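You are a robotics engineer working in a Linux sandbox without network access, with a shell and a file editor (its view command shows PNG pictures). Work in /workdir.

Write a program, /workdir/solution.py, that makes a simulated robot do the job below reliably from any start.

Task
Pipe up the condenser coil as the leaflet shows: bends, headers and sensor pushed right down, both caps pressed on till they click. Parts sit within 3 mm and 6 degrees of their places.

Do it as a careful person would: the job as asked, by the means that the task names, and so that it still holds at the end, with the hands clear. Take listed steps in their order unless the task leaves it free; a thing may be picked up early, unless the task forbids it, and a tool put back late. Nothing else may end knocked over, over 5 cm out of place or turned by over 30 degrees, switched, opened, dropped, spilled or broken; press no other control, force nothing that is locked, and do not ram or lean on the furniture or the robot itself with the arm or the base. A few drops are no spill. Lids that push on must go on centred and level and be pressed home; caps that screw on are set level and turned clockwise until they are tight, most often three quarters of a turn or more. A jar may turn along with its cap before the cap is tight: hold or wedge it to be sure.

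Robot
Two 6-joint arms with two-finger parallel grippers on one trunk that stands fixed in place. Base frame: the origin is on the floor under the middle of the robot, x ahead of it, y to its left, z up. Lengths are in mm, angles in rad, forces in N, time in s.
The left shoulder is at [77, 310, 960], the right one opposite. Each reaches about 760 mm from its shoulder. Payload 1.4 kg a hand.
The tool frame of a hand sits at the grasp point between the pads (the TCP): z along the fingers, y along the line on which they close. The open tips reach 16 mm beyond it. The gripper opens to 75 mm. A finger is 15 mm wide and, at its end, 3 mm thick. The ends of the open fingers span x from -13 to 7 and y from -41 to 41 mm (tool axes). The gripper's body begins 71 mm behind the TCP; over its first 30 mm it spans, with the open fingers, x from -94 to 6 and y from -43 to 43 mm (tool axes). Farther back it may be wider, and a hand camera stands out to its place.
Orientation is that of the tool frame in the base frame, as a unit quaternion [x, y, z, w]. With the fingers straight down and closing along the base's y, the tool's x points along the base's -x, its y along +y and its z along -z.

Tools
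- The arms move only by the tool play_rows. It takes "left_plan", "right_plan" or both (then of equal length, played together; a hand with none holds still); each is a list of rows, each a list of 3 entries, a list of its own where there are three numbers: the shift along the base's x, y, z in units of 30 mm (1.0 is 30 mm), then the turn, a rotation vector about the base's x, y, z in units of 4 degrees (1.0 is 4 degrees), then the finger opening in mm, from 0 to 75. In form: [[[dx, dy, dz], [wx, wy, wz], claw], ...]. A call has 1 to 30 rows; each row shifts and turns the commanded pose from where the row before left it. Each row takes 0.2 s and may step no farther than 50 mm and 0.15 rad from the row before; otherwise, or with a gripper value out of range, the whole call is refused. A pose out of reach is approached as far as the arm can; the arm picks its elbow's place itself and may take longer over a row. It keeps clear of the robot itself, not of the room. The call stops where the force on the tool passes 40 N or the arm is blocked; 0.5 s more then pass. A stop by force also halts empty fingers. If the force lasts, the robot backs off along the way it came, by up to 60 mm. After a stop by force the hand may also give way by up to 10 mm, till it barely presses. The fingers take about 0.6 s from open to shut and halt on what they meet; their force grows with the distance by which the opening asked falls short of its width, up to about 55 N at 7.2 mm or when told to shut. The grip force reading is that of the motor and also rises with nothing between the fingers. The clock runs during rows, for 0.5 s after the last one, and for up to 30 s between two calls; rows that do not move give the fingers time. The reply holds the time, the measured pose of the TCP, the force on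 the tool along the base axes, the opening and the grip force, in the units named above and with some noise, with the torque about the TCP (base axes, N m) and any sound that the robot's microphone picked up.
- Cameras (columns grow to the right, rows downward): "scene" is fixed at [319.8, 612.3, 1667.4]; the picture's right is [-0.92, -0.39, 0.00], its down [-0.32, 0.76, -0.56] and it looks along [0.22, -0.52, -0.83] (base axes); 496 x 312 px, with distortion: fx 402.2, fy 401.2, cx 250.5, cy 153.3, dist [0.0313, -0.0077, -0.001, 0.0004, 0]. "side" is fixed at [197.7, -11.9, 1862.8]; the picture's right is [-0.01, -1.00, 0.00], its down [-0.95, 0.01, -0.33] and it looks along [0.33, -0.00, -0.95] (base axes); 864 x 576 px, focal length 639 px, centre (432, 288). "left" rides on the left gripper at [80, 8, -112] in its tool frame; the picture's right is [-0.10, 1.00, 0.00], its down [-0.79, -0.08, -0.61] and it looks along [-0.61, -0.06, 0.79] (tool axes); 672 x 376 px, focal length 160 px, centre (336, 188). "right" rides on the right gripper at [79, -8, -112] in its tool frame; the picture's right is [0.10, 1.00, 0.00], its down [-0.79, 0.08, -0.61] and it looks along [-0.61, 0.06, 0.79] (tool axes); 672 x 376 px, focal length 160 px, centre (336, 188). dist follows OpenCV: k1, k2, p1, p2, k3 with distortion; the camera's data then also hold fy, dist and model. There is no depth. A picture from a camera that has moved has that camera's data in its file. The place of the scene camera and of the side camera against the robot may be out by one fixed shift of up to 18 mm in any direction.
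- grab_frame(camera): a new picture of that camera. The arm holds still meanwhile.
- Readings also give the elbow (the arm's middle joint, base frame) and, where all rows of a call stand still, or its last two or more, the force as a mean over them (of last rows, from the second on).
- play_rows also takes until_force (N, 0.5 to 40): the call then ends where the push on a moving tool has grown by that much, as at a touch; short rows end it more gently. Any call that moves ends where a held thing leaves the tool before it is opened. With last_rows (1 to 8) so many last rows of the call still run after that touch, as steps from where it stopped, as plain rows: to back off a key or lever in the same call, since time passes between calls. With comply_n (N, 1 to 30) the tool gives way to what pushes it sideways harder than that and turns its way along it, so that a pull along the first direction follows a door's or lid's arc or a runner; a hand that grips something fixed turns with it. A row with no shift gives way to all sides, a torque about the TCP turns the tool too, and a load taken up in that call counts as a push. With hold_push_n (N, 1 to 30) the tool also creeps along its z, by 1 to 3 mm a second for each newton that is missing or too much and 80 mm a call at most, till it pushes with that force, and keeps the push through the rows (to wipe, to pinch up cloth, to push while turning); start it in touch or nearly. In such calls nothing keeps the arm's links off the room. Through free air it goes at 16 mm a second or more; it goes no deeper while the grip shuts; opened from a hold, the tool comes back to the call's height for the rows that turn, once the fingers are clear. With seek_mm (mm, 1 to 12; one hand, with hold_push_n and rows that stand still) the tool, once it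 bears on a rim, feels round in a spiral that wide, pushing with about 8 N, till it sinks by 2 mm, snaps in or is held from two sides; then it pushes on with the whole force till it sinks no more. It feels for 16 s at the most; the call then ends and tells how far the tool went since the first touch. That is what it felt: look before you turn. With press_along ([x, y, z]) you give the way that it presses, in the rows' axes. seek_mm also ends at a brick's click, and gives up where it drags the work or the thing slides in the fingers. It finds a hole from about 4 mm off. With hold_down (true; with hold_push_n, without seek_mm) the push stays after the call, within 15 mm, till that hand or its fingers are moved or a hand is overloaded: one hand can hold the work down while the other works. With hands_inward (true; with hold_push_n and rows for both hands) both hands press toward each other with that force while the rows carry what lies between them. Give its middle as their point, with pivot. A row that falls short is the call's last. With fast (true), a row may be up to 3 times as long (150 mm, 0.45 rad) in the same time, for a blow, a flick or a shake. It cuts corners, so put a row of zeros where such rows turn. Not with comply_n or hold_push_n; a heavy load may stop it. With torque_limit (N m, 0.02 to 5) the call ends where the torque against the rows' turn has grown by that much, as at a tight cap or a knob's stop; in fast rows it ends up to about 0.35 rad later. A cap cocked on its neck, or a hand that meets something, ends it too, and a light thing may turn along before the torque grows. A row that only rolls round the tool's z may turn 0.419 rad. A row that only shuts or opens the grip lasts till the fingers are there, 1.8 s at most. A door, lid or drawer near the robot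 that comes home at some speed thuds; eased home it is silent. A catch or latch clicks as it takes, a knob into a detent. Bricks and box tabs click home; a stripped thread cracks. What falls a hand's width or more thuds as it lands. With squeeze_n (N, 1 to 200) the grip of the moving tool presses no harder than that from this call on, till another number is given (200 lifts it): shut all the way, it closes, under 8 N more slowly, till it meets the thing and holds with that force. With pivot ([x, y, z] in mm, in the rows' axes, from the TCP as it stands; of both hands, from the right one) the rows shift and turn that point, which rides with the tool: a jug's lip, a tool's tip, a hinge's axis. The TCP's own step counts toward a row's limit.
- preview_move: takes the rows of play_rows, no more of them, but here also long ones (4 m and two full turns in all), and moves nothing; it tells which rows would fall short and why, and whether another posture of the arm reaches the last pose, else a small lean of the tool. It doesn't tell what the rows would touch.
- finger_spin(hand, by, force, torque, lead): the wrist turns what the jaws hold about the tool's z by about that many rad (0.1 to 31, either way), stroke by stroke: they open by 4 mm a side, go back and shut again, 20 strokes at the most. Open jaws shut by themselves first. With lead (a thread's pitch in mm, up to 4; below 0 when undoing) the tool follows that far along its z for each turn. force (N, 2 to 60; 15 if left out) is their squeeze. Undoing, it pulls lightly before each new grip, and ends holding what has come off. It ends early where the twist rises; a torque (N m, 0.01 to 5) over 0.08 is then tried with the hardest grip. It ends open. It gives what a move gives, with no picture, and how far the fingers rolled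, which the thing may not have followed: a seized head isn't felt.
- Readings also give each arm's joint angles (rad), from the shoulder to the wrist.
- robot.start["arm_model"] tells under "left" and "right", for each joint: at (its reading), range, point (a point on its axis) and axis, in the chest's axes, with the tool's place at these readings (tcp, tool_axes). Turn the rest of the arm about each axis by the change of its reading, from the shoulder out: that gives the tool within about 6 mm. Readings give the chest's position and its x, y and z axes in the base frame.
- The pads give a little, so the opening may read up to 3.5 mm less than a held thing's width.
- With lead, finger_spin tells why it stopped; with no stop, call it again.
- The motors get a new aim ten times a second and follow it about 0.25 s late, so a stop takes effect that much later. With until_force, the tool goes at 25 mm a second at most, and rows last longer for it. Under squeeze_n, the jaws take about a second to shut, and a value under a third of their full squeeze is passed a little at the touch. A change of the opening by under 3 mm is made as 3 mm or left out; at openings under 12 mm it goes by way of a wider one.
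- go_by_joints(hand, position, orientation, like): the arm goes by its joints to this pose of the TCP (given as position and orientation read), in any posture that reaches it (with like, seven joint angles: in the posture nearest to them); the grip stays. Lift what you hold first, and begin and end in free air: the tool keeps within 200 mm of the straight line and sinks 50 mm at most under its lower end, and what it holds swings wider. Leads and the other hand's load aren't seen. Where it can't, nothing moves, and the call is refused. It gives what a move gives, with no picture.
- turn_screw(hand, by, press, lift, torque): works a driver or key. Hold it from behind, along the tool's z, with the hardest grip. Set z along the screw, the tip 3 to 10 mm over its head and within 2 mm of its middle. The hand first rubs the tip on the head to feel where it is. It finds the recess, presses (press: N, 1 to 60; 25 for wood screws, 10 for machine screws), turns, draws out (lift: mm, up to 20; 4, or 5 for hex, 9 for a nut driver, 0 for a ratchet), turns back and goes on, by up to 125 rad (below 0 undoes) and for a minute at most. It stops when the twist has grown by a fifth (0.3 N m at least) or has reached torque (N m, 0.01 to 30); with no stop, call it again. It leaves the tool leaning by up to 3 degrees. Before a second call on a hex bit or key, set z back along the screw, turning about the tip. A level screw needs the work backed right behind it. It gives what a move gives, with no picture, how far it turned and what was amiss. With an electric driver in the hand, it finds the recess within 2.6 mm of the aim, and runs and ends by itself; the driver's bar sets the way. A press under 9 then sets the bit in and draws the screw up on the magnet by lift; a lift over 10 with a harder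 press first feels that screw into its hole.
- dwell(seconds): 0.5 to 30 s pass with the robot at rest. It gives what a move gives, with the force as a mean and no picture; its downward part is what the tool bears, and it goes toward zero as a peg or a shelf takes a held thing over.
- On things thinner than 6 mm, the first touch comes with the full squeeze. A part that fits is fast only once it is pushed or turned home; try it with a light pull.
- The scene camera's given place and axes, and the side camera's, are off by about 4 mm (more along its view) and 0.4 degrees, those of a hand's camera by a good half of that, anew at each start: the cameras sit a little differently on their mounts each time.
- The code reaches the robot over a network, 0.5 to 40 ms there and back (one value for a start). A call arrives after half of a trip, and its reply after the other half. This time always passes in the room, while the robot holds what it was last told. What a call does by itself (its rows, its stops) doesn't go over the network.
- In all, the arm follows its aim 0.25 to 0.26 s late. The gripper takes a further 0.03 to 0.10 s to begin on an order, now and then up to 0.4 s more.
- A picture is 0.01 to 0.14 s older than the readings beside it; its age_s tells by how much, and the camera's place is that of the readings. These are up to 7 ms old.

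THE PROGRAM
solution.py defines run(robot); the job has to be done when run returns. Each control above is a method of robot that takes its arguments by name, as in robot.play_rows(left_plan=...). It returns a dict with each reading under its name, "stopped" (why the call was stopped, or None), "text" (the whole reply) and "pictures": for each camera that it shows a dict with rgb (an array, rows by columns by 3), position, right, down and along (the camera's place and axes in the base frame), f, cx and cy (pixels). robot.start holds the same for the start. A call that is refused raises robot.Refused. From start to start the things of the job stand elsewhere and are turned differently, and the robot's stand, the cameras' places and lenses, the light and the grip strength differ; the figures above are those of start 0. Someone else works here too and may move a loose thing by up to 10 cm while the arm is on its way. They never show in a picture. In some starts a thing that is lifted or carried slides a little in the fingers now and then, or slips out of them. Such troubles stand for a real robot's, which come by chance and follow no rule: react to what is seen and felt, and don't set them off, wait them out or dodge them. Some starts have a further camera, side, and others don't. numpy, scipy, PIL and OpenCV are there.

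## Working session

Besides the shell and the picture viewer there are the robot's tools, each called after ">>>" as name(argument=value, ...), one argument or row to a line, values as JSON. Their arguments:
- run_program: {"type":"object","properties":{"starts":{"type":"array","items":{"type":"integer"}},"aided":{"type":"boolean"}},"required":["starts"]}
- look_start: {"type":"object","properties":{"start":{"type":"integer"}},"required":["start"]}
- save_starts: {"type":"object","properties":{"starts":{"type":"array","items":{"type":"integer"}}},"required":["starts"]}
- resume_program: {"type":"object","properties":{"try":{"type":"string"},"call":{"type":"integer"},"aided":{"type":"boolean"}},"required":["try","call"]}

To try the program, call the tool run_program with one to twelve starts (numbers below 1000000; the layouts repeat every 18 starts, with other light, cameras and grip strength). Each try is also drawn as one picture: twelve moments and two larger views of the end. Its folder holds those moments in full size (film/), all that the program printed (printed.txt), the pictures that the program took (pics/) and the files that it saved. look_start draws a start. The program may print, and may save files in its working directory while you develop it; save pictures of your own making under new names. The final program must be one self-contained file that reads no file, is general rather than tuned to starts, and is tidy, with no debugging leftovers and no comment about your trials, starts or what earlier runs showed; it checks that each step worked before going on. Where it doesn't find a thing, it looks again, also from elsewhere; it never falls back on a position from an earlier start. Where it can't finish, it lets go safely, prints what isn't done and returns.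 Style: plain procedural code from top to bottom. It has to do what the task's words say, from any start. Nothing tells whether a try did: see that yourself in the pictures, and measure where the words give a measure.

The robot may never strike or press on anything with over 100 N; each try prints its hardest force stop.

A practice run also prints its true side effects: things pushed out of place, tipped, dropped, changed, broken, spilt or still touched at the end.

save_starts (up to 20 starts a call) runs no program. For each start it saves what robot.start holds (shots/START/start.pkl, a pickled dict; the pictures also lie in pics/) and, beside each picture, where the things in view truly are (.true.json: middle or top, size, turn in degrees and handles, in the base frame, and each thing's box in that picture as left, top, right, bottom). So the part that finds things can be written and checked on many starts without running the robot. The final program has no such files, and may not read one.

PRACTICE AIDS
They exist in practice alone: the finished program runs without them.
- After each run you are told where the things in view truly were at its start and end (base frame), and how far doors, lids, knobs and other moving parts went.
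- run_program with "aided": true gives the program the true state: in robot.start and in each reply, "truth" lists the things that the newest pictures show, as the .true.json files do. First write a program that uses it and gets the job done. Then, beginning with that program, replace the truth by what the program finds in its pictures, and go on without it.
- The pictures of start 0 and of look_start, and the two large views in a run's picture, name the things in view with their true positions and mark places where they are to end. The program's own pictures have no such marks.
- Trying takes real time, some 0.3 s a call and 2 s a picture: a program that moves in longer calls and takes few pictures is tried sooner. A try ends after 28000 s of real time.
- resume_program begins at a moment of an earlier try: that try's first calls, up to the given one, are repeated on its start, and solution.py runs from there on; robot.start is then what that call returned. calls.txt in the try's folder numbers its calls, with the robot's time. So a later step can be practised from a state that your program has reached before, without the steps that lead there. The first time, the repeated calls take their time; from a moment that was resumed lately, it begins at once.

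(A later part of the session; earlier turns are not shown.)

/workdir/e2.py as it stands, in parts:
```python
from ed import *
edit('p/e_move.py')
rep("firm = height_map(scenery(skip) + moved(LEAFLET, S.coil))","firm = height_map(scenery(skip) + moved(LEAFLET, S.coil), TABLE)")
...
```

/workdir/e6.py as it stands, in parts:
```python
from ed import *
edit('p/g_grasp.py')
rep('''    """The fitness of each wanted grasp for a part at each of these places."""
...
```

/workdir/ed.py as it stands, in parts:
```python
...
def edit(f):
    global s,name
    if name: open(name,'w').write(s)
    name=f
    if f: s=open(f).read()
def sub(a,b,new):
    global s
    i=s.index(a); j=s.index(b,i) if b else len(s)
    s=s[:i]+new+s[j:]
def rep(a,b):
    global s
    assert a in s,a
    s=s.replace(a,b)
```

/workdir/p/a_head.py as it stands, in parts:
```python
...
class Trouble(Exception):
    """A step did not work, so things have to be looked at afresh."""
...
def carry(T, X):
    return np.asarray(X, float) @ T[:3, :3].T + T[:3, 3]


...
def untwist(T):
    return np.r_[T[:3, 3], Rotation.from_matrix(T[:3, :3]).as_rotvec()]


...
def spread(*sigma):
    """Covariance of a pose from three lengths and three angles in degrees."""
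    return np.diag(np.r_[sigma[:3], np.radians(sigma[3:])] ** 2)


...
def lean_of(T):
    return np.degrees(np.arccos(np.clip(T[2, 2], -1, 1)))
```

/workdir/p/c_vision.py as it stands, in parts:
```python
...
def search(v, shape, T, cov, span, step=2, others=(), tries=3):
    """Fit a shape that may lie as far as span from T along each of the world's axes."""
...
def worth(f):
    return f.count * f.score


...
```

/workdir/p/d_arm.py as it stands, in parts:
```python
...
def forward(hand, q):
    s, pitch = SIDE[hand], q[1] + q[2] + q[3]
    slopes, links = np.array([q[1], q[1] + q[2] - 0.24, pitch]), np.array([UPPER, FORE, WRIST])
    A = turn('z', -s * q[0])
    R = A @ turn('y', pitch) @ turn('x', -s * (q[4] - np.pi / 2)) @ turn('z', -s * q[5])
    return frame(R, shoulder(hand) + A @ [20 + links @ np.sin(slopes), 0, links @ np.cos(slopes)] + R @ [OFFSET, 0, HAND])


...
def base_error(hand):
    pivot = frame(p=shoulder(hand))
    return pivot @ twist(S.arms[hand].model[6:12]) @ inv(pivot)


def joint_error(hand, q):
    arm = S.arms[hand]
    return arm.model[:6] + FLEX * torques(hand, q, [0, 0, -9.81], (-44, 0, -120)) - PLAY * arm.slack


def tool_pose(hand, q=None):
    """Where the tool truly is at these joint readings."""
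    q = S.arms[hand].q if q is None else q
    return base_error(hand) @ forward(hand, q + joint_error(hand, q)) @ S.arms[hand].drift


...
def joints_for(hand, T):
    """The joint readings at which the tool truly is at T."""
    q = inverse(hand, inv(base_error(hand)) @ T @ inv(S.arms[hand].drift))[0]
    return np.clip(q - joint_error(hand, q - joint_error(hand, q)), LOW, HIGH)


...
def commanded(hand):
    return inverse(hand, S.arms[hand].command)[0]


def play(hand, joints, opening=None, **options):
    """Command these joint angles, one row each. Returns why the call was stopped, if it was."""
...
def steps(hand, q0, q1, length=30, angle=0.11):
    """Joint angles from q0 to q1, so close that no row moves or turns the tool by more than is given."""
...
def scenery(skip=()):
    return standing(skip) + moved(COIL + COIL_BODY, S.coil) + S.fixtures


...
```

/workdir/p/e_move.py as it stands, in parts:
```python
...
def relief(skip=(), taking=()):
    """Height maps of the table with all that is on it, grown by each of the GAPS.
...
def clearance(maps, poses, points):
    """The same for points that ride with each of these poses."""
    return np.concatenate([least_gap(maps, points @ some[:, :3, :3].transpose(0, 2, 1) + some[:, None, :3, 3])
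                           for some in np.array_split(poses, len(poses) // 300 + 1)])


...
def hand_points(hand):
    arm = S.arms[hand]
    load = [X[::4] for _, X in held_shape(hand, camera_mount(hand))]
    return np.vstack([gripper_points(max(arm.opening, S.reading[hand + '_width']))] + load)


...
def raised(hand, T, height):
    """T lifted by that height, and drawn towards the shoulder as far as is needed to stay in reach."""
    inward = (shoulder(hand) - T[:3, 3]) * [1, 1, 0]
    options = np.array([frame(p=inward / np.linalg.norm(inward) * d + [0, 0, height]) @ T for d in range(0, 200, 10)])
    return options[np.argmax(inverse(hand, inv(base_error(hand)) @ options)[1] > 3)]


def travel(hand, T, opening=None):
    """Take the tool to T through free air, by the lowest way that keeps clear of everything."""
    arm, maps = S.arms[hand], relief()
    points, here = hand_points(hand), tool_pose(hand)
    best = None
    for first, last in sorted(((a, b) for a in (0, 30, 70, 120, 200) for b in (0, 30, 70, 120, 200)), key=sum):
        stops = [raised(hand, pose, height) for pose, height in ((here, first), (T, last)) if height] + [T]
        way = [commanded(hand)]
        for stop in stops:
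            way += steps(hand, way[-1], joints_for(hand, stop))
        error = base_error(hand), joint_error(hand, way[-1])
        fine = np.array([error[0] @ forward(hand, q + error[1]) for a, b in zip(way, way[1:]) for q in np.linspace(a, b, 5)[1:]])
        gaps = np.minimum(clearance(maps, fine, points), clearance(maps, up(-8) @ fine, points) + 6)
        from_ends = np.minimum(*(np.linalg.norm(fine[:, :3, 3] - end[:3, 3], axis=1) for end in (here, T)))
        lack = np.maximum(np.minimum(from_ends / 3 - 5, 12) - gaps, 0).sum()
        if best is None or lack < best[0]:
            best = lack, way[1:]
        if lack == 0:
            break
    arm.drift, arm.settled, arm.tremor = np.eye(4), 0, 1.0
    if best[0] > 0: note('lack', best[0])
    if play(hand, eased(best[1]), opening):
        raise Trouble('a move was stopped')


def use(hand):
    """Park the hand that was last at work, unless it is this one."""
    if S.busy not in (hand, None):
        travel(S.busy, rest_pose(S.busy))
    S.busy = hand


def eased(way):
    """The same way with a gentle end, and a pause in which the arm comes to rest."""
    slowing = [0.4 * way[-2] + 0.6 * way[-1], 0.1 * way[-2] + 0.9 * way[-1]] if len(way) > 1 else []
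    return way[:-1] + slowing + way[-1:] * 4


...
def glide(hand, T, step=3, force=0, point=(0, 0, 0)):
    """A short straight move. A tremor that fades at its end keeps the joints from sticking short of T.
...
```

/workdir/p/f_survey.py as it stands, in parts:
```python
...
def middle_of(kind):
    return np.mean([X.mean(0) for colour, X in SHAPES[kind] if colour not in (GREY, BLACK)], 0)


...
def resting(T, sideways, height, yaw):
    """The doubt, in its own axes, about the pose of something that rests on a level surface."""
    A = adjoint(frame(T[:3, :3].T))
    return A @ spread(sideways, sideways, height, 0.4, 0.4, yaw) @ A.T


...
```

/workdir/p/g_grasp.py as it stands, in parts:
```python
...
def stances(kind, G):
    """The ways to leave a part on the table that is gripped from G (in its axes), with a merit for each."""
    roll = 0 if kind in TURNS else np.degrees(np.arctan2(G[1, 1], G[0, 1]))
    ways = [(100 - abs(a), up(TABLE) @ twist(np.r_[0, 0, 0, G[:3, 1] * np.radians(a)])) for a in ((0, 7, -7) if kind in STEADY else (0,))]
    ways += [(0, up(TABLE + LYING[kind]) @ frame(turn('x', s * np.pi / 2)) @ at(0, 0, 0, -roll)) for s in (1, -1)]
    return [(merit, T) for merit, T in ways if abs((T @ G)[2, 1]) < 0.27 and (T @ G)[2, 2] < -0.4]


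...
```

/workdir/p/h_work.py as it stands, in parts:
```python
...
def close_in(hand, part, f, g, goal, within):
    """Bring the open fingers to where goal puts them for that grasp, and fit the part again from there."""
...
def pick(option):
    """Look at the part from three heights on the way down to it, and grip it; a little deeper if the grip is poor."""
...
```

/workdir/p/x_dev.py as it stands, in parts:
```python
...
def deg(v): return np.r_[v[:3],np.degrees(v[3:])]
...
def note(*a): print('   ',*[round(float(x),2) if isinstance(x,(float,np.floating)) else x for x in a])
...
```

```bash
cd /workdir; cat p/h_work.py
```

```text
# ---------------------------------------------------------------- taking a part and seating it

def part_pose(hand):
    return tool_pose(hand) @ camera_mount(hand) @ S.arms[hand].held.grip


def foot(hand):
    """The foot of the held part, in the tool's axes."""
    return (camera_mount(hand) @ S.arms[hand].held.grip)[:3, 3]


def holding(hand, T):
    """The tool pose that puts the held part at T."""
    return T @ inv(camera_mount(hand) @ S.arms[hand].held.grip)


def check_hold(hand):
    if S.reading[hand + '_width'] < 6:
        raise Trouble('the part is not in the hand')


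def close_in(hand, part, f, g, goal, within):
    """Bring the open fingers to where goal puts them for that grasp, and fit the part again from there."""
    shake = adjoint(g.T) @ spread(0.7, 1.3, 0.7, 0.15, 0.15, 0.15) @ adjoint(g.T).T
    part.T = f.T
    settle(hand, goal, PAD, within, height=within + 0.5)
    v = glance(hand)
    f = fit([v], part.shape, f.T, f.cov + shake, (4, 3, 2, 1.5, 1.5), scenery([part]))
    keep('pre', v, Tp=f.T, kind=part.kind); note('found', f.score, f.count, deg(untwist(inv(part.T) @ f.T)))
    if f.points > 40 and f.score < 0.35:
        raise Trouble('the part is not where it was')
    return f


def pick(option):
    """Look at the part from three heights on the way down to it, and grip it; a little deeper if the grip is poor."""
    hand, part, g = option.hand, option.part, option.grasp
    use(hand)
    travel(hand, raised(hand, part.T @ g.T, 60), g.opening)
    v = glance(hand)
    f = search(v, part.shape, part.T, resting(part.T, 8, 2, 1), (14, 14, 0), others=scenery([part]))
    keep('pre', v, Tp=f.T, kind=part.kind); note('found', f.score, f.count, deg(untwist(inv(part.T) @ f.T)))
    if f.score < 0.45 or np.linalg.norm((f.T - part.T)[:3, 3]) > 12:
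        raise Trouble('the part is not where it was')
    f = close_in(hand, part, f, g, raised(hand, f.T @ g.T, 25), 3)
    for deeper, slack in ((0, 1.85), (1.3, 2.1), (1.3, 3)):
        for _ in range(3):
            f = close_in(hand, part, f, g, up(-g.dip) @ f.T @ g.T @ up(deeper), 1.6)
            aside = carry(inv(tool_pose(hand)) @ up(-g.dip) @ f.T @ g.T @ up(deeper), PAD) - PAD
            note('aside', aside)
            if np.linalg.norm(aside * [1, 0.6, 1]) < 2:
                break
        part.grip = part.gripped = inv(tool_pose(hand) @ frame(p=(0, aside[1], 0)) @ camera_mount(hand)) @ f.T
        width = set_fingers(hand, 0)
        note('grip', width, g.width)
        if -slack < width - g.width < 1.5:
            S.arms[hand].held, part.T, part.seated, part.done = part, None, False, False
            return
        set_fingers(hand, g.opening)
    raise Trouble('the grip missed')


def lift(hand, height):
    """Lift the held part by that height, however much its weight bends the arm."""
    S.arms[hand].settled = 0
    settle(hand, raised(hand, tool_pose(hand), height), PAD, 15, 3, 10)
    check_hold(hand)


def see_held(hand, needed=True):
    """Correct the arm's place and the grip on the held part from a picture, also where it has slid or swung in the fingers."""
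    check_hold(hand)
    part, v, others = S.arms[hand].held, look(hand), scenery()
    T, pads = v.T @ part.gripped, tool_pose(hand) @ frame(p=PAD)
    A = adjoint(inv(T) @ pads)
    firm, loose, far = spread(1, 1, 1, 2, 2, 2), A @ spread(2.5, 1, 2.5, 5, 6, 5) @ A.T, (6, 4, 3, 2, 1.5, 1.5)
    if part.kind in CAPS:  # a header swings easily in the fingers, and shows it well
        f = fit([v], part.shape, v.T @ part.grip, loose, far, others, T)
    else:
        f = fit([v], part.shape, v.T @ part.grip, firm, others=others, expected=T)
    keep('held', v, Tp=f.T, kind=part.kind, gripped=T); note('held', v.anchored, untwist(S.arms[hand].drift)[:3], f.score, f.count, deg(untwist(inv(T) @ f.T)), S.reading[hand + '_width'])
    slid = [(up(-drop) @ T, T) for drop in (-4, 0, 4, 8, 12)]
    swung = [(pads @ frame(turn('y', np.radians(a))) @ inv(pads) @ T,) * 2 for a in range(-75, 76, 15)]
    for guesses, doubt, poor, gain in ((slid, firm, 0.72, 1.25), (slid, loose, 0.55, 1.4), (swung, loose, 0.45, 1.4)):
        if f.score < poor:
            doubt = doubt + resting(T, 0, 6, 0)
            other = max((fit([v], part.shape, start, doubt, far, others, expected) for start, expected in guesses), key=worth)
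            if other.score > 0.6 and worth(other) > max(gain * worth(f), 15):
                f, part.gripped = other, inv(v.T) @ other.T
            keep('slid', v, Tp=other.T, kind=part.kind); note('slid', other.score, other.count, f is other, (other.T - T)[:3, 3], deg(untwist(inv(T) @ other.T))[3:])
    if f.score > 0.3:
        part.grip = inv(v.T) @ f.T
    elif needed:
        raise Trouble('the part is not seen in the hand')


def best_way(hand, seat):
    """The pose in which the held part, as it is gripped, goes best into its seat."""
    targets, maps, width = np.array(seatings(S.arms[hand].held.kind, seat)), relief(), S.reading[hand + '_width']
    merit = fitness(hand, up(6) @ holding(hand, targets), maps, gripper_points(width + 4))
    if merit.max() < NEVER / 2:
        raise Trouble('the grip does not suit the seat')
    merit += np.maximum(fitness(hand, holding(hand, targets), maps, gripper_points(width + CLEAR)), -50)
    return targets[np.argmax(merit - [2 * ASKEW * lean_of(T) for T in targets])]


def nearest_way(hand, seat):
    """The way round in which the held part is in its seat."""
    return min(ways_round(S.arms[hand].held.kind, seat), key=lambda T: np.linalg.norm(T - part_pose(hand)))


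def give(hand, T):
    """How far the foot of a part held at T moves for each newton that pushes it up."""
    q, point = joints_for(hand, holding(hand, T)), foot(hand)
    pushed = q + torques(hand, q, [0, 0, 0.01], point) / STIFFNESS
    return 100 * (carry(forward(hand, pushed), point) - carry(forward(hand, q), point))


def proud(hand, target):
    """How high the held part is above its seat."""
    check_hold(hand)
    return (part_pose(hand) - target)[2, 3]


def half_span(kind):
    """How far a part's legs are from its middle."""
    return 2 * PITCH if kind in CAPS else PITCH / 2 * (kind == 'bend')


def astray(kind, T, target):
    """How far beside its place the worse leg of a part is."""
    legs = [[s * half_span(kind), 0, 0] for s in (1, -1)]
    return np.linalg.norm((carry(T, legs) - carry(target, legs))[:, :2], axis=1).max()


def line_up(hand, T):
    """Bring the held part to T in free air, by eye."""
    kind = S.arms[hand].held.kind
    settle(hand, holding(hand, up(9) @ T), foot(hand), 3, height=6)
    for count in range(5):
        see_held(hand)
        note('hover', (part_pose(hand) - T)[:3, 3], np.degrees(part_pose(hand)[:2, 2]), astray(kind, part_pose(hand), T))
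        if count and astray(kind, part_pose(hand), T) < 1.4 + half_span(kind) / 100:
            break
        settle(hand, holding(hand, T), foot(hand), 1.1, 3)


def wiggle(hand, T):
    """Press the held part lightly towards T while circling and twisting it, until it gets there.

    A bend is hardly moved sideways, as it would tip over in the fingers.
    """
    kind, width, t = S.arms[hand].held.kind, S.reading[hand + '_width'], np.linspace(0, np.pi, 24)
    radius, twisting = (1.2, 4) if kind == 'bend' else (3, 1.8 * (kind in CAPS))
    for size, phase in ((0.7, 0), (1, 2), (1.3, 4)):
        way = []
        for swell, a, b in zip(size * np.sin(t), 4 * t + phase, 4 * t):
            shift = at(radius * swell * np.cos(a), radius * swell * np.sin(a), 0, twisting * swell * np.sin(b))
            q = joints_for(hand, holding(hand, T @ shift))
            way.append(q + torques(hand, q, [0, 0, -1.3], foot(hand)) / STIFFNESS)
        stopped = play(hand, steps(hand, commanded(hand), way[0], 4) + trembling(way, 1.4, 1.4) + way[-1:])
        note('wiggle', (part_pose(hand) - T)[:3, 3], S.reading[hand + '_width'])
        if stopped or proud(hand, T) < 0 or S.reading[hand + '_width'] < width - 0.8:
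            break


def away(hand, T):
    """The level direction from the hand's camera to a part held at T, along which it is judged least well."""
    sight = (T - holding(hand, T) @ camera_mount(hand))[:3, 3] * [1, 1, 0]
    return sight / np.linalg.norm(sight)


def hemmed_in(hand):
    """Whether the held part is stopped both ways when it is nudged to and fro, as it is inside a tube but not beside it."""
    T = part_pose(hand)
    for way in (-away(hand, T), away(hand, T)):
        glide(hand, holding(hand, frame(p=8 * way) @ T), 2)
        note('nudged', (part_pose(hand) - T)[:3, 3] @ way, (part_pose(hand) - T)[:3, 3])
        if (part_pose(hand) - T)[:3, 3] @ way > 5:
            return False
    glide(hand, holding(hand, T), 2)
    return True


def insert(hand, target, depth, beyond):
    """Lower the held part into its seat, aiming that far beyond it. Tells whether it is seen to have gone in."""
    skid = give(hand, target) / give(hand, target)[2] * [1, 1, 0]  # on a rim, for each mm that the hand goes on down
    aim = frame(p=beyond * away(hand, target) - 3 * skid) @ target
    note('aim', (aim - target)[:2, 3])
    line_up(hand, up(depth + 7) @ aim)
    for height in (depth - 7, max(depth - 14, -2)):
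        glide(hand, holding(hand, up(height) @ aim), 1.5)
        note('sunk', (part_pose(hand) - target)[:3, 3], np.degrees(part_pose(hand)[:2, 2]))
    if proud(hand, target) > depth - 6:
        wiggle(hand, up(depth - 6) @ target)
        note('wiggled', (part_pose(hand) - target)[:3, 3], np.degrees(part_pose(hand)[:2, 2]))
    if not -6 < proud(hand, target) < depth - 5:
        return False
    glide(hand, holding(hand, up(max(proud(hand, target) - 5, -2)) @ target), 1.5)
    see_held(hand)
    note('centred', (part_pose(hand) - target)[:3, 3], np.degrees(part_pose(hand)[:2, 2]), astray(S.arms[hand].held.kind, part_pose(hand), target))
    return astray(S.arms[hand].held.kind, part_pose(hand), target) < 4.5 and -6 < proud(hand, target) < depth - 5


def push_down(hand, target):
    """Take the held part right down in its seat and hold it straight there."""
    for force in (0, 4, 0):
        if proud(hand, target) < 4 and lean_of(inv(target) @ part_pose(hand)) < 2:
            break
        if force and proud(hand, target) >= 4:
            glide(hand, holding(hand, target), 3, force, foot(hand))
        glide(hand, holding(hand, up(-2) @ target), 2)
        see_held(hand)
        note('pushed', (part_pose(hand) - target)[:3, 3], np.degrees(part_pose(hand)[:2, 2]))


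def thrust(hand, target, forces):
    """Lean on the held part as hard as the wrist allows, then give it short thrusts until it is heard to click.

    This ends at once where the part turns out not to rest on anything.
    """
    T, point = holding(hand, up(proud(hand, target)) @ target), foot(hand)
    rest = joints_for(hand, T)
    yields = torques(hand, rest, [0, 0, -1], point) / STIFFNESS
    steady = min(7, 0.11 / abs(yields[3:]).max())
    base = rest + yields * steady
    stopped = glide(hand, T, 8, steady, point)
    for force in forces:
        if stopped or clicked() or proud(hand, target) < -7:
            break
        way = steps(hand, base, rest + yields * force, 140, 0.4)
        stopped = play(hand, steps(hand, commanded(hand), base, 10)) or play(hand, way + way[-2::-1] + [base], fast=True)
        note('thrust', force, (part_pose(hand) - target)[:3, 3], S.heard)
    glide(hand, holding(hand, up(np.clip(proud(hand, target), -1, 4)) @ target), 8)


def clicked():
    return any('snap' in sound or 'click' in sound for sound in S.heard)


def release(hand, T):
    """Let go of the held part, which is expected at T, and lift the hand clear."""
    arm = S.arms[hand]
    part, arm.held = arm.held, None
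    part.T = T
    set_fingers(hand, min(S.reading[hand + '_width'] + CLEAR, 75))
    glide(hand, raised(hand, tool_pose(hand), 30))
    return part


def resting_place(hand, handy):
    """Where to leave the held part: at one of the handy poses, else upright, else lying so that it can be raised."""
    kind, maps, options = S.arms[hand].held.kind, relief(), []
    points = gripper_points(min(S.reading[hand + '_width'] + CLEAR, 75))
    room = cv2.distanceTransform((maps[0] <= TABLE).astype(np.uint8), cv2.DIST_L2, 3) * CELL
    groups = [(bonus, free_spots(kind, stance)) for bonus, stance in stances(kind, holding(hand, np.eye(4)))]
    for bonus, spots in groups + [(200, np.array(handy))] * bool(handy):
        i, j = ((spots[:, :2, 3] - CORNER) / CELL).astype(int).T
        merit = bonus + fitness(hand, up(0 if bonus else 5) @ holding(hand, spots), maps, points) + np.minimum(room[i, j], 80) / 4
        if not bonus:
            raising = [pointing(*carry(T, HOLDS[kind][0][0]) + [0, 0, 8], np.degrees(np.arctan2(*-T[1::-1, 2])), 35, 180) for T in spots]
            merit += np.maximum(fitness(hand, np.reshape(raising, (-1, 4, 4)), maps, points), -30) - 50
        options += zip(merit - np.linalg.norm(spots[:, :2, 3] - [430, 250 * SIDE[hand]], axis=1) / 50, spots)
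    merit, T = max(options, key=lambda option: option[0], default=(NEVER, None))
    note('rest', merit, T[:3, 3] if options else 0, lean_of(T) if options else 0)
    if merit < NEVER / 2:
        raise Trouble('there is no place to leave the part')
    return T


def stand(hand, handy=()):
    """Leave the held part on the table."""
    see_held(hand, False)
    T, part = resting_place(hand, handy), S.arms[hand].held
    travel(hand, raised(hand, holding(hand, T), 45))
    see_held(hand, False)
    settle(hand, holding(hand, up(12) @ T), foot(hand), 3)
    see_held(hand, False)
    middle = carry(camera_mount(hand) @ part.grip, middle_of(part.kind))
    glide(hand, holding(hand, T), 1.5, min(10 / give(hand, T)[2], 3.5), middle)
    note('stood', (part_pose(hand) - T)[:3, 3], np.degrees(part_pose(hand)[:2, 2]))
    rest = levelled(part.kind, part_pose(hand))
    release(hand, up((T - rest)[2, 3]) @ rest)
    if lean_of(rest) > 9:  # a part that is laid down turns or rolls as it is let go
        forget(part)
        look_into([], part.kind, rest)
        if missing(part.kind):
            raise Trouble('the part is not seen where it was left')


def measure(views, part, target):
    """The best fit of a part that should be in its seat, from the nearest pictures together and from each alone."""
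    near = sorted((v for v in views if v.anchored), key=lambda v: np.linalg.norm((v.T - target)[:3, 3]))[:3] or views[:1]
    others, doubt = scenery([part]), spread(0.8, 0.8, 5, 4, 4, 1.5)
    for group in [near] * (len(near) > 1) + [[v] for v in near]:
        f = fit(group, part.shape, target, doubt, (5, 4, 3, 2, 1.5, 1.5), others)
        keep('free', group[0], Tp=f.T, kind=part.kind); note('seen', part.kind, len(group), group[0].anchored, f.score, f.count, (f.T - target)[:3, 3], np.degrees(f.T[:2, 2]))
        if f.score > 0.55 and f.count > 25:
            return f.T
    return None


def judge(views, job):
    """Measure a job's part. Tells whether it is right down and upright, or None if the pictures do not show that.

    A cap that has clicked is one piece with its header, so that is measured in its place.
    """
    base = job.on or job
    T = measure(views, base.part, base.seat)
    if T is None:
        return None
    good = abs(T - base.seat)[2, 3] < 2.5 and lean_of(T) < (3 if base.kind in CAPS else 8)
    base.part.T = base.seat if good else T
    job.part.T, job.part.done = base.part.T @ inv(base.seat) @ job.seat, good
    job.entered = astray(base.kind, T, base.seat) < 3.5 and (T - base.seat)[2, 3] < base.depth - 5
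    base.part.done = base.part.done and job.entered
    return good


def put(hand, job):
    """Bring the held part over its seat and put it in; a cap until it clicks."""
    S.heard = []
    for beyond in (0, 2, -2, 3.5, -3.5):
        target = best_way(hand, job.seat)
        travel(hand, raised(hand, holding(hand, target), job.depth + 35))
        see_held(hand)
        if insert(hand, target, job.depth, beyond) and (job.kind != 'sensor' or hemmed_in(hand)):
            push_down(hand, target)
            if job.forces:
                thrust(hand, target, job.forces)
            if clicked() or not job.on:
                return
        lift(hand, job.depth + 15 - proud(hand, target))
    raise Trouble('the part does not go home')


def check_seat(hand, job):
    """Judge a job's part from close by, and forget it if it is not seen in its seat."""
    if judge(close_views(hand, (job.on or job).seat[:3, 3] + [0, 0, 30]), job) is None:
        forget(job.part)
        job.part = None


def leave(hand, job):
    """Let go of a part in its seat and check it, from several sides if need be."""
    job.seat = nearest_way(hand, job.seat)
    job.part = release(hand, job.seat)
    job.part.seated = True
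    if not judge([look(hand)], job):
        check_seat(hand, job)
        if not job.part:
            raise Trouble('the part is not seen in its seat')
```

```bash
cd /workdir; cat p/k_job.py p/x_dev.py p/x8.py p/x9.py p/x9a.py mk.sh ed.py t61.py t59.py t54.py
```

```text
# ---------------------------------------------------------------- the job

TRIES = 10


def seat(a, b):
    """Where the foot of a part that joins two mouths belongs."""
    across = MOUTHS[b] - MOUTHS[a]
    return S.coil @ at(*(MOUTHS[a] + MOUTHS[b])[:2] / 2, -12.5, np.degrees(np.arctan2(across[1], across[0])))


def list_jobs():
    """The leaflet's steps, each with the part's seat, how deep it goes in, the thrusts it may need and what it sits on."""
    def job(kind, T, depth=12.5, forces=(), on=None):
        return SimpleNamespace(kind=kind, seat=T, depth=depth, forces=forces, on=on, part=None, entered=False,
                               set_down=False, tries=0)

    in_rows, diagonal = [(1, 2), (5, 6), (9, 10), (13, 14), (17, 18), (21, 22)], [(8, 16), (3, 11), (12, 20), (7, 15)]
    headers = [job('inlet header', seat(0, 4)), job('outlet header', seat(19, 23))]
    caps = [job(CAPS[on.kind], on.seat @ up(81), 15, (16, 20, 25, 30, 36, 44, 52), on) for on in headers]
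    sensor = job('sensor', S.coil @ at(*WELL) @ up(-24), 24, (12,))
    return [job('bend', seat(*pair)) for pair in in_rows + diagonal] + headers + caps + [sensor]


def finished(job):
    return job.part is not None and job.part.done


def free_hand():
    """Lift the working hand clear, and leave what it still holds on the table. Tells whether a part has been lost."""
    hand = S.busy
    for _ in range(2):
        try:
            glide(hand, raised(hand, tool_pose(hand), 40))
            if S.arms[hand].held and S.reading[hand + '_width'] >= 6:
                stand(hand)
            break
        except Trouble as trouble:
            print(trouble)
    lost, S.arms[hand].held = S.arms[hand].held, None
    if lost:
        set_fingers(hand, 75)
        forget(lost)
    return lost is not None


def recover(job):
    """After trouble with a job: free the hand, and see whether a lost part has gone into the seat."""
    if S.busy and free_hand() and (clicked() or not job.on):
        job.part = new_part(job.kind, job.seat)
        job.part.seated = True
        check_seat(S.busy, job)
    elif job.part and not job.part.done and not job.on:
        forget(job.part)
        job.part = None


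def attempt(job):
    """Take a part for this job and seat it, or bring it to where it can be gripped better."""
    parts = [job.part] if job.part else [part for part in S.parts if part.kind == job.kind and not part.seated]
    parts = [part for part in parts if part.T[2, 3] > MOUTH + PLATE - 10] or parts  # one on the coil may be in the way
    if not parts:
        job.tries += 3
        raise Trouble('the part is not found')
    cap = far_cap(parts[0]) if job.kind in CAPS else None
    option = cap and choose(parts, job, rake_wish(parts[0], cap))
    if not option:
        cap, option = None, choose(parts, job)
    if not option:
        if job.on and far_cap(job.on.part):  # the header has to come off again, to rake the cap nearer
            job.on.part.done = False
        job.tries += 3
        raise Trouble('the part is out of reach')
    say_plan(option)
    hand, in_place, S.heard = option.hand, job.part and job.entered and option.direct and not cap, []
    pick(option)
    job.part, job.set_down = None, not option.direct and bool(option.targets)
    if in_place:
        see_held(hand)
        push_down(hand, nearest_way(hand, job.seat))
        return leave(hand, job)
    lift(hand, 40)
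    if cap:
        rake(hand, cap)
    if not option.direct:
        return stand(hand, option.targets)
    put(hand, job)
    leave(hand, job)


def next_job(jobs):
    """The first step that is not done, can be done now and has not been given up."""
    ready = [job for job in jobs if not finished(job) and job.tries < TRIES and (job.on is None or finished(job.on))]
    return ready[0] if ready else None


def work(jobs):
    while next_job(jobs):
        job = next_job(jobs)
        try:
            if S.upset:
                recover(S.upset)
                S.upset = None
            if not S.surveyed:
                survey()
                S.surveyed = True
            if not finished(job):
                attempt(job)
        except Trouble as trouble:
            print(f'{job.kind}: {trouble}', S.reading['time'], S.heard)
            S.upset, S.surveyed = S.upset or job, False
        job.tries += 1


def withdraw():
    """Free the working hand and park it."""
    for _ in range(3):
        try:
            if S.busy:
                free_hand()
                use(None)
        except Trouble as trouble:
            print(trouble)


def inspect(jobs):
    """Measure all seated parts again from both hands."""
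    views = []
    for hand, side in SIDE.items():
        withdraw()
        try:
            views += close_views(hand, carry(S.coil, (0, 90 * side, 40)))
        except Trouble as trouble:
            print(trouble)
    for v in views: keep('end', v, anchored=v.anchored)
    for job in filter(finished, jobs):
        if not any(other.on is job and other.part for other in jobs):
            judge(views, job)


def set_up(robot):
    """Find the coil, which fixes the world frame."""
    S.robot, S.reading, S.random = robot, robot.start, np.random.default_rng(0)
    S.arms, S.parts, S.fixtures, S.heard, S.upset, S.surveyed = {}, [], [], [], None, False
    S.busy = 'right'  # so that it is parked before the left hand sets out
    v = view(robot.start['pictures']['scene'])
    rough = spot_coil(v, np.array([640, 25, MOUTH]), (150, 225, 0), range(-12, 13, 4))
    S.coil = fit([v], COIL, rough, spread(10, 10, 0.1, 0.01, 0.01, 3), (2, 1.5, 1.5)).T
    for hand in SIDE:
        set_up_arm(hand)


def run(robot):
    set_up(robot)
    jobs = list_jobs()
    work(jobs)
    inspect(jobs)
    work(jobs)
    withdraw()
    undone = [f'step {k + 1} ({job.kind})' for k, job in enumerate(jobs) if not finished(job)]
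    print('not done: ' + ', '.join(undone) if undone else 'all parts are seated')
import pickle, time
np.set_printoptions(precision=2, suppress=True, linewidth=200)
LOG=[]
def deg(v): return np.r_[v[:3],np.degrees(v[3:])]
def keep(tag,v,**k):
    LOG.append(dict(tag=tag,T=v.T,rgb=cv2.imencode('.jpg',v.rgb.astype(np.uint8)[...,::-1],[1,97,cv2.IMWRITE_JPEG_SAMPLING_FACTOR,cv2.IMWRITE_JPEG_SAMPLING_FACTOR_444])[1],f=v.f,c=v.c,dist=v.dist,blind=v.blind,coil=S.coil,parts=[(p.kind,p.T) for p in S.parts],time=S.reading['time'],truth=getattr(S,'truth',None),models={h:a.model for h,a in S.arms.items()},fixtures=S.fixtures,**k))
def dump(): pickle.dump(LOG,open('log.pkl','wb'))
def truth(name,near=None):
    t=[a for a in S.truth if name in a['name']]
    if near is not None: t=[min(t,key=lambda a:np.linalg.norm(np.array(a['centre'])-near))]
    return t
import builtins
def print(*a,**k):
    with open('notes.txt','a') as f: builtins.print(*a,**k,file=f)
    if 'x_quiet' not in globals() or not str(a[0]).startswith((' ','PLAN')): builtins.print(*a,**k)
def note(*a): print('   ',*[round(float(x),2) if isinstance(x,(float,np.floating)) else x for x in a])
def say_plan(o):
    T=o.part.T@o.grasp.T; U=[t@o.grasp.T for t in o.targets] or [T]; pts=gripper_points(o.grasp.opening); k=(fitness(o.hand,np.array(U),relief([o.part]),pts)-(np.array([ASKEW*lean_of(t) for t in o.targets]) if o.targets else 0)).argmax(); U=U[k]
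    print('PLAN %.0fs'%S.reading['time'],'' if getattr(o,'direct',1) else 'VIA',o.part.kind,o.hand,round(o.merit),o.part.T[:3,3].round(),'lean',round(lean_of(o.part.T)),'tilt',round((180-lean_of(T))*np.sign(-T[2,0])),'cant',round(np.degrees(np.arcsin(T[2,1]))),o.grasp.width,o.grasp.opening,'margin',margin(o.hand,np.array([T,U])).round(),'gap',clearance(relief(taking=[o.part]),np.array([T,U]),pts),'sight %.1f'%in_sight(relief(taking=[o.part]),T[None],PAD)[0],'ASKEW %.0f'%lean_of(o.targets[k]) if o.targets and lean_of(o.targets[k])>1 else '')
x_quiet=1
real_run=run
def run(robot):
    try:
        grab=robot.grab_frame
        class Wrap:
            def __getattr__(self,n): return getattr(robot,n)
            def grab_frame(self,**k):
                r=grab(**k); S.truth=r.get('truth'); return r
        real_run(Wrap())
    finally:
        dump(); print('time',S.reading['time'])
x_quiet=1
def drop_test(robot,which,drops):
    global play
    jobs=[]; real=play
    rng=np.random.default_rng(int(abs(sum(robot.start['left_position'])*1000+robot.start['pictures']['scene']['rgb'].sum()))%10**8)
    def fake(hand,joints,opening=None,**o):
        import inspect as I
        names=[f.function for f in I.stack(0)[1:4]]; job=next_job(jobs)
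        if S.arms[hand].held and names[:2]==['travel','put'] and getattr(job,'drop',0):
            job.drop-=1; k=int(rng.integers(2,max(3,min(len(joints)-2,14))))
            real(hand,joints[:k]); T=part_pose(hand); real(hand,[joints[k-1]]*2,min(S.reading[hand+'_width']+25,75)); real(hand,[joints[k-1]]*2,0)
            print('DROP',job.kind,k,len(joints),T[:3,3].round(),S.reading['time'])
            return 'dropped'
        return real(hand,joints,opening,**o)
    play=fake
    try:
        grab=robot.grab_frame
        class Wrap:
            def __getattr__(self,n): return getattr(robot,n)
            def grab_frame(self,**k):
                r=grab(**k); S.truth=r.get('truth'); return r
        set_up(Wrap()); every=list_jobs(); jobs+=[every[k] for k in which]
        for k in drops: every[k].drop=1
        global choose
        base=choose
        def eager(parts,job,wish=None):
            fallen=[p for p in parts if lean_of(p.T)>9]
            return (fallen and base(fallen,job,wish)) or base(parts,job,wish)
        choose=eager
        work(jobs)
        use(None)
    finally:
        dump(); print('done',''.join(str(int(finished(j))) for j in jobs),S.reading['time'])
def run(robot): drop_test(robot,[0,14],[0,14])
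#!/bin/sh
cd /workdir/p && cat [a-w]_*.py "$@" > ../solution.py && python3 -m py_compile ../solution.py
s=None; name=None
def edit(f):
    global s,name
    if name: open(name,'w').write(s)
    name=f
    if f: s=open(f).read()
def sub(a,b,new):
    global s
    i=s.index(a); j=s.index(b,i) if b else len(s)
    s=s[:i]+new+s[j:]
def rep(a,b):
    global s
    assert a in s,a
    s=s.replace(a,b)
from lg import *
import builtins
print=builtins.print
ims=[];names=[]
for e in load('043_start260'):
    if e['tag']=='pre' and 903<e['time']<1040 and e['kind']!='bend':
        S.coil=e['coil']; S.fixtures=e['fixtures']; S.parts=[]
        for k,T in e['parts']:
            if T is not None and k!=e['kind']: new_part(k,T)
        v=e['v']; T=e['Tp']; sh=SHAPES[e['kind']]
        f0=fit([v],sh,T,spread(1,1,1,.3,.3,.5),(2,1.5,1.5),scenery())
        t=time.time(); f=search(v,sh,T,spread(6,6,4,3,3,3),(12,12,6),others=scenery()); t=time.time()-t
        g=fit([v],sh,T,spread(6,6,4,3,3,3),(12,10,8,6,4,3,2,1.5,1.5),scenery())
        print(e['time'],round(f0.score,2),'|',round(f.score,2),deg(untwist(inv(T)@f.T)),'%.1fs'%t,'|',round(g.score,2),deg(untwist(inv(T)@g.T)),g.T[:3,3])
        e['Tp']=g.T; ims.append(partview(e,e['kind'],260,(450,360),False)); names.append('%.0f'%e['time'])
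mont(ims,4,'v/a.png',names)
from t54 import *
import lg
for e in load('043_start260'):
    if e['tag']=='pre' and 903<e['time']<1040 and e['kind']!='bend': print(e['time'],[(a['name'][:8],a['centre'],a['yaw'],a['tilt']) for a in e['truth'] if 'inlet' in a['name'] or 'header holder' in a['name']])
jobs=state('043_start277',1250,7)
L=load('043_start277'); e=[e for e in L if e['time']>1280][0]; pre=[x for x in L if x['tag']=='pre'][-1]
for h in SIDE: S.arms[h].model=e['models'][h]
S.fixtures=e['fixtures']; hand='right'
p=[p for p in S.parts if p.kind=='outlet header'][0]
arm=S.arms[hand]; p.grip=inv(e['T'])@e['Tp']; p.T=None; arm.held=p; arm.opening=0; S.reading['right_width']=11.6
arm.q=joints_for(hand,raised(hand,holding(hand,pre['Tp']),40)); arm.command=forward(hand,arm.q)
target=best_way(hand,jobs[11].seat); print(target[:3,3],yaw_of(target),S.coil[:3,3])
def fake(hand,joints,opening=None,**o):
    maps=relief()
    for k,q in enumerate(joints):
        T=tool_pose(hand,q); P=T@camera_mount(hand)@p.grip
        print(k+1,np.degrees(q).round(1),T[:3,3].round(),inverse(hand,forward(hand,q))[1].round(1),carry(P,[[76,0,0],[-76,0,0]]).round().ravel(),carry(T,LENS).round(),clearance(maps,T[None],hand_points(hand)))
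travel.__globals__['play']=fake
travel(hand,raised(hand,holding(hand,target),47.5))
from t15 import *
from lg import load
import builtins
print=builtins.print
def state(d,t,layout):
    scene(layout,False); S.reading['time']=t
    L=load(d); e=[e for e in L if e['time']<=t][-1]; nxt=[e for e in L if e['time']>t][0]
    S.coil=e['coil']; S.parts=[]
    for k,T in nxt['parts']:
        if T is not None:
            p=new_part(k,T); p.seated=p.done=T[2,3]>820
    S.fixtures=find_fixtures([x['v'] for x in L if x['tag']=='s' and x['time']<=t][-12:])
    return list_jobs()
def show():
    maps=relief(); im=np.clip((maps[0]-735)*1.5,0,255).astype(np.uint8); cv2.imwrite('v/a.png',cv2.resize(im[100:380,100:650][::-1,::-1],None,fx=2,fy=2,interpolation=0))
if __name__=='__main__':
    jobs=state('034_start237',2188,3); show()
    j=jobs[12]; cap=[p for p in S.parts if p.kind=='red cap']; print(cap[0].T[:3,3],S.coil[:3,3])
    o=choose(cap,j); print(o and (o.hand,o.merit,o.direct))
    G=GRASPS['red cap']
    for hand in SIDE:
        a=ratings(hand,'red cap',G,[cap[0].T],relief(taking=cap))[0]; b=ratings(hand,'red cap',G,ways_round('red cap',j.seat),relief(cap),taking=False).max(0)
        tilts=np.array([round(180-lean_of(g.T)) for g in G])
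        print(hand,[(t,round(a[tilts==t].max()),round(b[tilts==t].max())) for t in sorted(set(tilts))])
    for least in (20,0,-30,-60,-100): print(least,len(handy_spots('red cap',j.seat,least)))
```

```bash
cd /workdir; cat > e7.py <<'EOF'
exec(open('ed.py').read())
edit('p/e_move.py')
sub('def travel(hand','def use(hand)','''def free_way(hand, T, lifts):
    """The lowest way to T that keeps clear of everything, even if the arm sags on it."""
    maps, points, here, best = relief(), hand_points(hand), tool_pose(hand), None
    for first, last in sorted(((a, b) for a in lifts for b in lifts), key=sum):
        stops = [raised(hand, pose, height) for pose, height in ((here, first), (T, last)) if height] + [T]
        way = [commanded(hand)]
        for stop in stops:
            way += steps(hand, way[-1], joints_for(hand, stop))
        error = base_error(hand), joint_error(hand, way[-1])
        fine = np.array([error[0] @ forward(hand, q + error[1]) for a, b in zip(way, way[1:]) for q in np.linspace(a, b, 5)[1:]])
        from_ends = np.minimum(*(np.linalg.norm(fine[:, :3, 3] - end[:3, 3], axis=1) for end in (here, T)))
        sagged = np.array([up(-sag) for sag in np.clip(from_ends / 2 - 5, 8, 30)]) @ fine
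        gaps = np.minimum(clearance(maps, fine, points), clearance(maps, sagged, points) + 6)
        lack = np.maximum(np.minimum(from_ends / 3 - 5, 12) - gaps, 0).sum()
        if best is None or lack < best[0]:
            best = lack, way[1:]
        if lack == 0:
            break
    if best[0] > 0: note('lack', best[0])
    return best[1]


def travel(hand, T, opening=None):
    """Take the tool to T through free air. If it is stopped, it rises and tries a higher way."""
    arm = S.arms[hand]
    for lifts in ((0, 30, 70, 120, 200), (70, 120, 200)):
        way = free_way(hand, T, lifts)
        arm.drift, arm.settled, arm.tremor = np.eye(4), 0, 1.0
        if not play(hand, eased(way), opening):
            return
        glide(hand, raised(hand, tool_pose(hand), 50))
        check_hold(hand)
    raise Trouble('a move was stopped')


def check_hold(hand):
    if S.arms[hand].held and S.reading[hand + '_width'] < 6:
        raise Trouble('the part is not in the hand')


''')
edit('p/g_grasp.py')
rep("(T @ G)[2, 2] < -0.4]","(T @ G)[2, 2] < (-0.2 if merit else -0.4)]")
edit('p/h_work.py')
sub('def check_hold(hand)','def close_in(','''def refit(v, part, f):
    """In place of a poor fit, a clearly better one that allows for a part that leans or lies some way off."""
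    if f.score > 0.65:
        return f
    loose, others = spread(6, 6, 4, 3, 3, 3), scenery([part])
    wide = max(search(v, part.shape, f.T, loose, (12, 12, 6), others=others),
               fit([v], part.shape, f.T, loose, (12, 10, 8, 6, 4, 3, 2, 1.5, 1.5), others), key=worth)
    note('refit', f.score, f.count, wide.score, wide.count, deg(untwist(inv(f.T) @ wide.T)))
    return wide if wide.score > 0.65 and worth(wide) > 1.5 * worth(f) else f


''')
rep("f = fit([v], part.shape, f.T, f.cov + shake, (4, 3, 2, 1.5, 1.5), scenery([part]))","f = refit(v, part, fit([v], part.shape, f.T, f.cov + shake, (4, 3, 2, 1.5, 1.5), scenery([part])))")
rep("f.points > 40 and f.score < 0.35","f.points > 40 and f.score < 0.28")
rep('''and grip it; a little deeper if the grip is poor."""''','''and grip it; a little deeper if the grip is poor.

    Returns False if the part turns out to lean otherwise than was thought, so that another grasp has to be chosen.
    """''')
rep("f = search(v, part.shape, part.T, resting(part.T, 8, 2, 1), (14, 14, 0), others=scenery([part]))","f = refit(v, part, search(v, part.shape, part.T, resting(part.T, 8, 2, 1), (14, 14, 0), others=scenery([part])))")
rep('''    if f.score < 0.45 or np.linalg.norm((f.T - part.T)[:3, 3]) > 12:
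        raise Trouble('the part is not where it was')
''','''    if f.score < 0.45 or np.linalg.norm(carry(f.T - part.T, middle_of(part.kind))) > 14:
        raise Trouble('the part is not where it was')
    if lean_of(inv(part.T) @ f.T) > 9:
        part.T = f.T
        return False
''')
rep('''part, None, False, False
            return
''','''part, None, False, False
            return True
''')
edit('p/k_job.py')
rep('''    pick(option)
''','''    if not pick(option):
        return
''')
edit(None)
EOF
python3 e7.py; ./mk.sh x_dev.py x8.py; cat lg.py t15.py; ls runs | tail -30
```

```text
import glob,sys
for f in sorted(glob.glob('/workdir/p/[a-w]_*.py')): exec(compile(open(f).read(),f,'exec'))
exec(open('/workdir/p/x_dev.py').read())
from mont import mont
class Entry(dict):
    def __getitem__(e,k):
        if k=='rgb':
            r=dict.__getitem__(e,'rgb'); return cv2.imdecode(r,1)[...,::-1].copy() if r.ndim<3 else r
        if k=='v': return SimpleNamespace(T=e['T'],rgb=e['rgb'],f=e['f'],c=e['c'],dist=e['dist'],blind=e['blind'])
        return dict.__getitem__(e,k)
def load(d):
    return [Entry(e) for e in pickle.load(open(f'/workdir/runs/{d}/log.pkl','rb'))]
def rect(v,target,width=120,size=(400,320),marks=()):
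    T=v.T; z=np.array(target,float)-T[:3,3]; f=size[0]*np.linalg.norm(z)/width; z/=np.linalg.norm(z); x=np.cross(z,(0,0,1)); x/=np.linalg.norm(x); y=np.cross(z,x)
    a,b=np.meshgrid(np.arange(size[0])-size[0]/2+.5,np.arange(size[1])-size[1]/2+.5)
    D=(a[...,None]*x+b[...,None]*y+f*z)@T[:3,:3]
    im=cv2.remap(np.ascontiguousarray(v.rgb[...,::-1],np.float32),pixels(v,D).astype(np.float32),None,cv2.INTER_CUBIC).clip(0,255).astype(np.uint8)
    for P,col in marks:
        P=P-T[:3,3]
        for p in P:
            if p@z>10: cv2.circle(im,(int(p@x/(p@z)*f+size[0]/2),int(p@y/(p@z)*f+size[1]/2)),1 if size[1]>500 else 0,col,-1)
    return im
def partview(e,kind='bend',width=120,size=(400,320),coil=True):
    v=e['v']; T=e['Tp']; oth=[x for k,t in e['parts'] if t is not None and np.linalg.norm(t[:3,3]-T[:3,3])>8 for x in moved(SHAPES[k],t)]
    m=[(carry(T,outline(v,SHAPES[kind],T,oth+moved(COIL,e['coil']))[:,:3]),(0,255,0))]
    if coil: m.append((carry(e['coil'],outline(v,COIL,e['coil'],oth+moved(SHAPES[kind],T))[:,:3]),(255,255,0)))
    return rect(v,carry(T,[0,0,15]),width,size,m)
from t10 import *
def scene(s,skip_bends=True):
    st=pickle.load(open(f'shots/{s}/start.pkl','rb'))
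    S.robot=SimpleNamespace(start=st); S.reading=st; S.random=np.random.default_rng(0)
    S.arms, S.parts, S.fixtures, S.heard, S.busy = {}, [], [], [], None
    v = view(st['pictures']['scene'])
    S.coil = spot_coil(v, np.array([640, 25, MOUTH]), (150, 225, 0), range(-12, 13, 4))
    for h in SIDE: set_up_arm(h)
    for t in gettruth(s):
        for kind,key in KEY.items():
            if key in t['name']:
                T=at(*t['centre'][:2],t['foot_top_z'][0],t['yaw'])
                if 'header' in kind: S.fixtures+=moved(box(SLATE,(-102,-22,-5),(102,22,10)),T)
                S.parts.append(SimpleNamespace(kind=kind,shape=SHAPES[kind],T=T,done=False,seated=False,grip=None))
    S.fixtures+=moved(box(SLATE,(-25,-25,TABLE),(25,25,BLOCK)),at(S.coil[0,3]-35,S.coil[1,3]-345,0))
    jobs=list_jobs()
    if skip_bends:
        for p,j in zip([p for p in S.parts if p.kind=='bend'],jobs): p.T=j.seat; p.done=p.seated=True
    return jobs
if __name__=='__main__':
  for s in range(18):
    jobs=scene(s)
    for j,c in ((10,'red cap'),(11,'blue cap')):
        job=jobs[j]; h=[p for p in S.parts if p.kind==job.kind][0]; cap=[p for p in S.parts if p.kind==c][0]
        if within_reach(cap,cap.T,relief([h,cap]),35): h.T=job.seat; continue
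        t=time.time(); o=plan([h],job.seat,0,rake_wish(h,cap))
        if not o: print(s,c,'NO PLAN'); continue
        print(s,c,cap.T[:2,3],end=' '); say_plan(o)
        arm=S.arms[o.hand]; h.grip=inv(camera_mount(o.hand))@inv(o.grasp.T); arm.held=h; h.T=None; arm.opening=0; S.reading[o.hand+'_width']=15
        for k in range(6):
            if within_reach(cap,cap.T,relief([cap]),37): break
            r=plan_stroke(o.hand,cap)
            if r is None: print('   no stroke'); break
            st,pull=r; P=frame(p=cap.T[:3,3]*[1,1,0])@st
            print('     yaw',round(yaw_of(P)),'pull',pull[:2],'margin',margin(o.hand,holding(o.hand,np.array([P,up(35)@P]))),'gap',clearance(relief([cap]),holding(o.hand,P)[None],hand_points(o.hand)),'cam',carry(o.grasp.T,SIGHT[-1]))
            cap.T=frame(p=pull*(1-(BEHIND-16)/np.linalg.norm(pull)))@cap.T
        print('     %.0fs'%(time.time()-t)); arm.held=None; h.T=job.seat
034_start243
034_start245
034_start247
034_start248
034_start249
035_start254
035_start255
035_start256
035_start260
035_start261
035_start263
035_start265
035_start266
036_start260
037_start260
038_start254
038_start260
039_start255
040_start255
041_start254
042_start254
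043_start254
043_start260
043_start270
043_start271
043_start275
043_start277
043_start280
043_start282
044_start277
```

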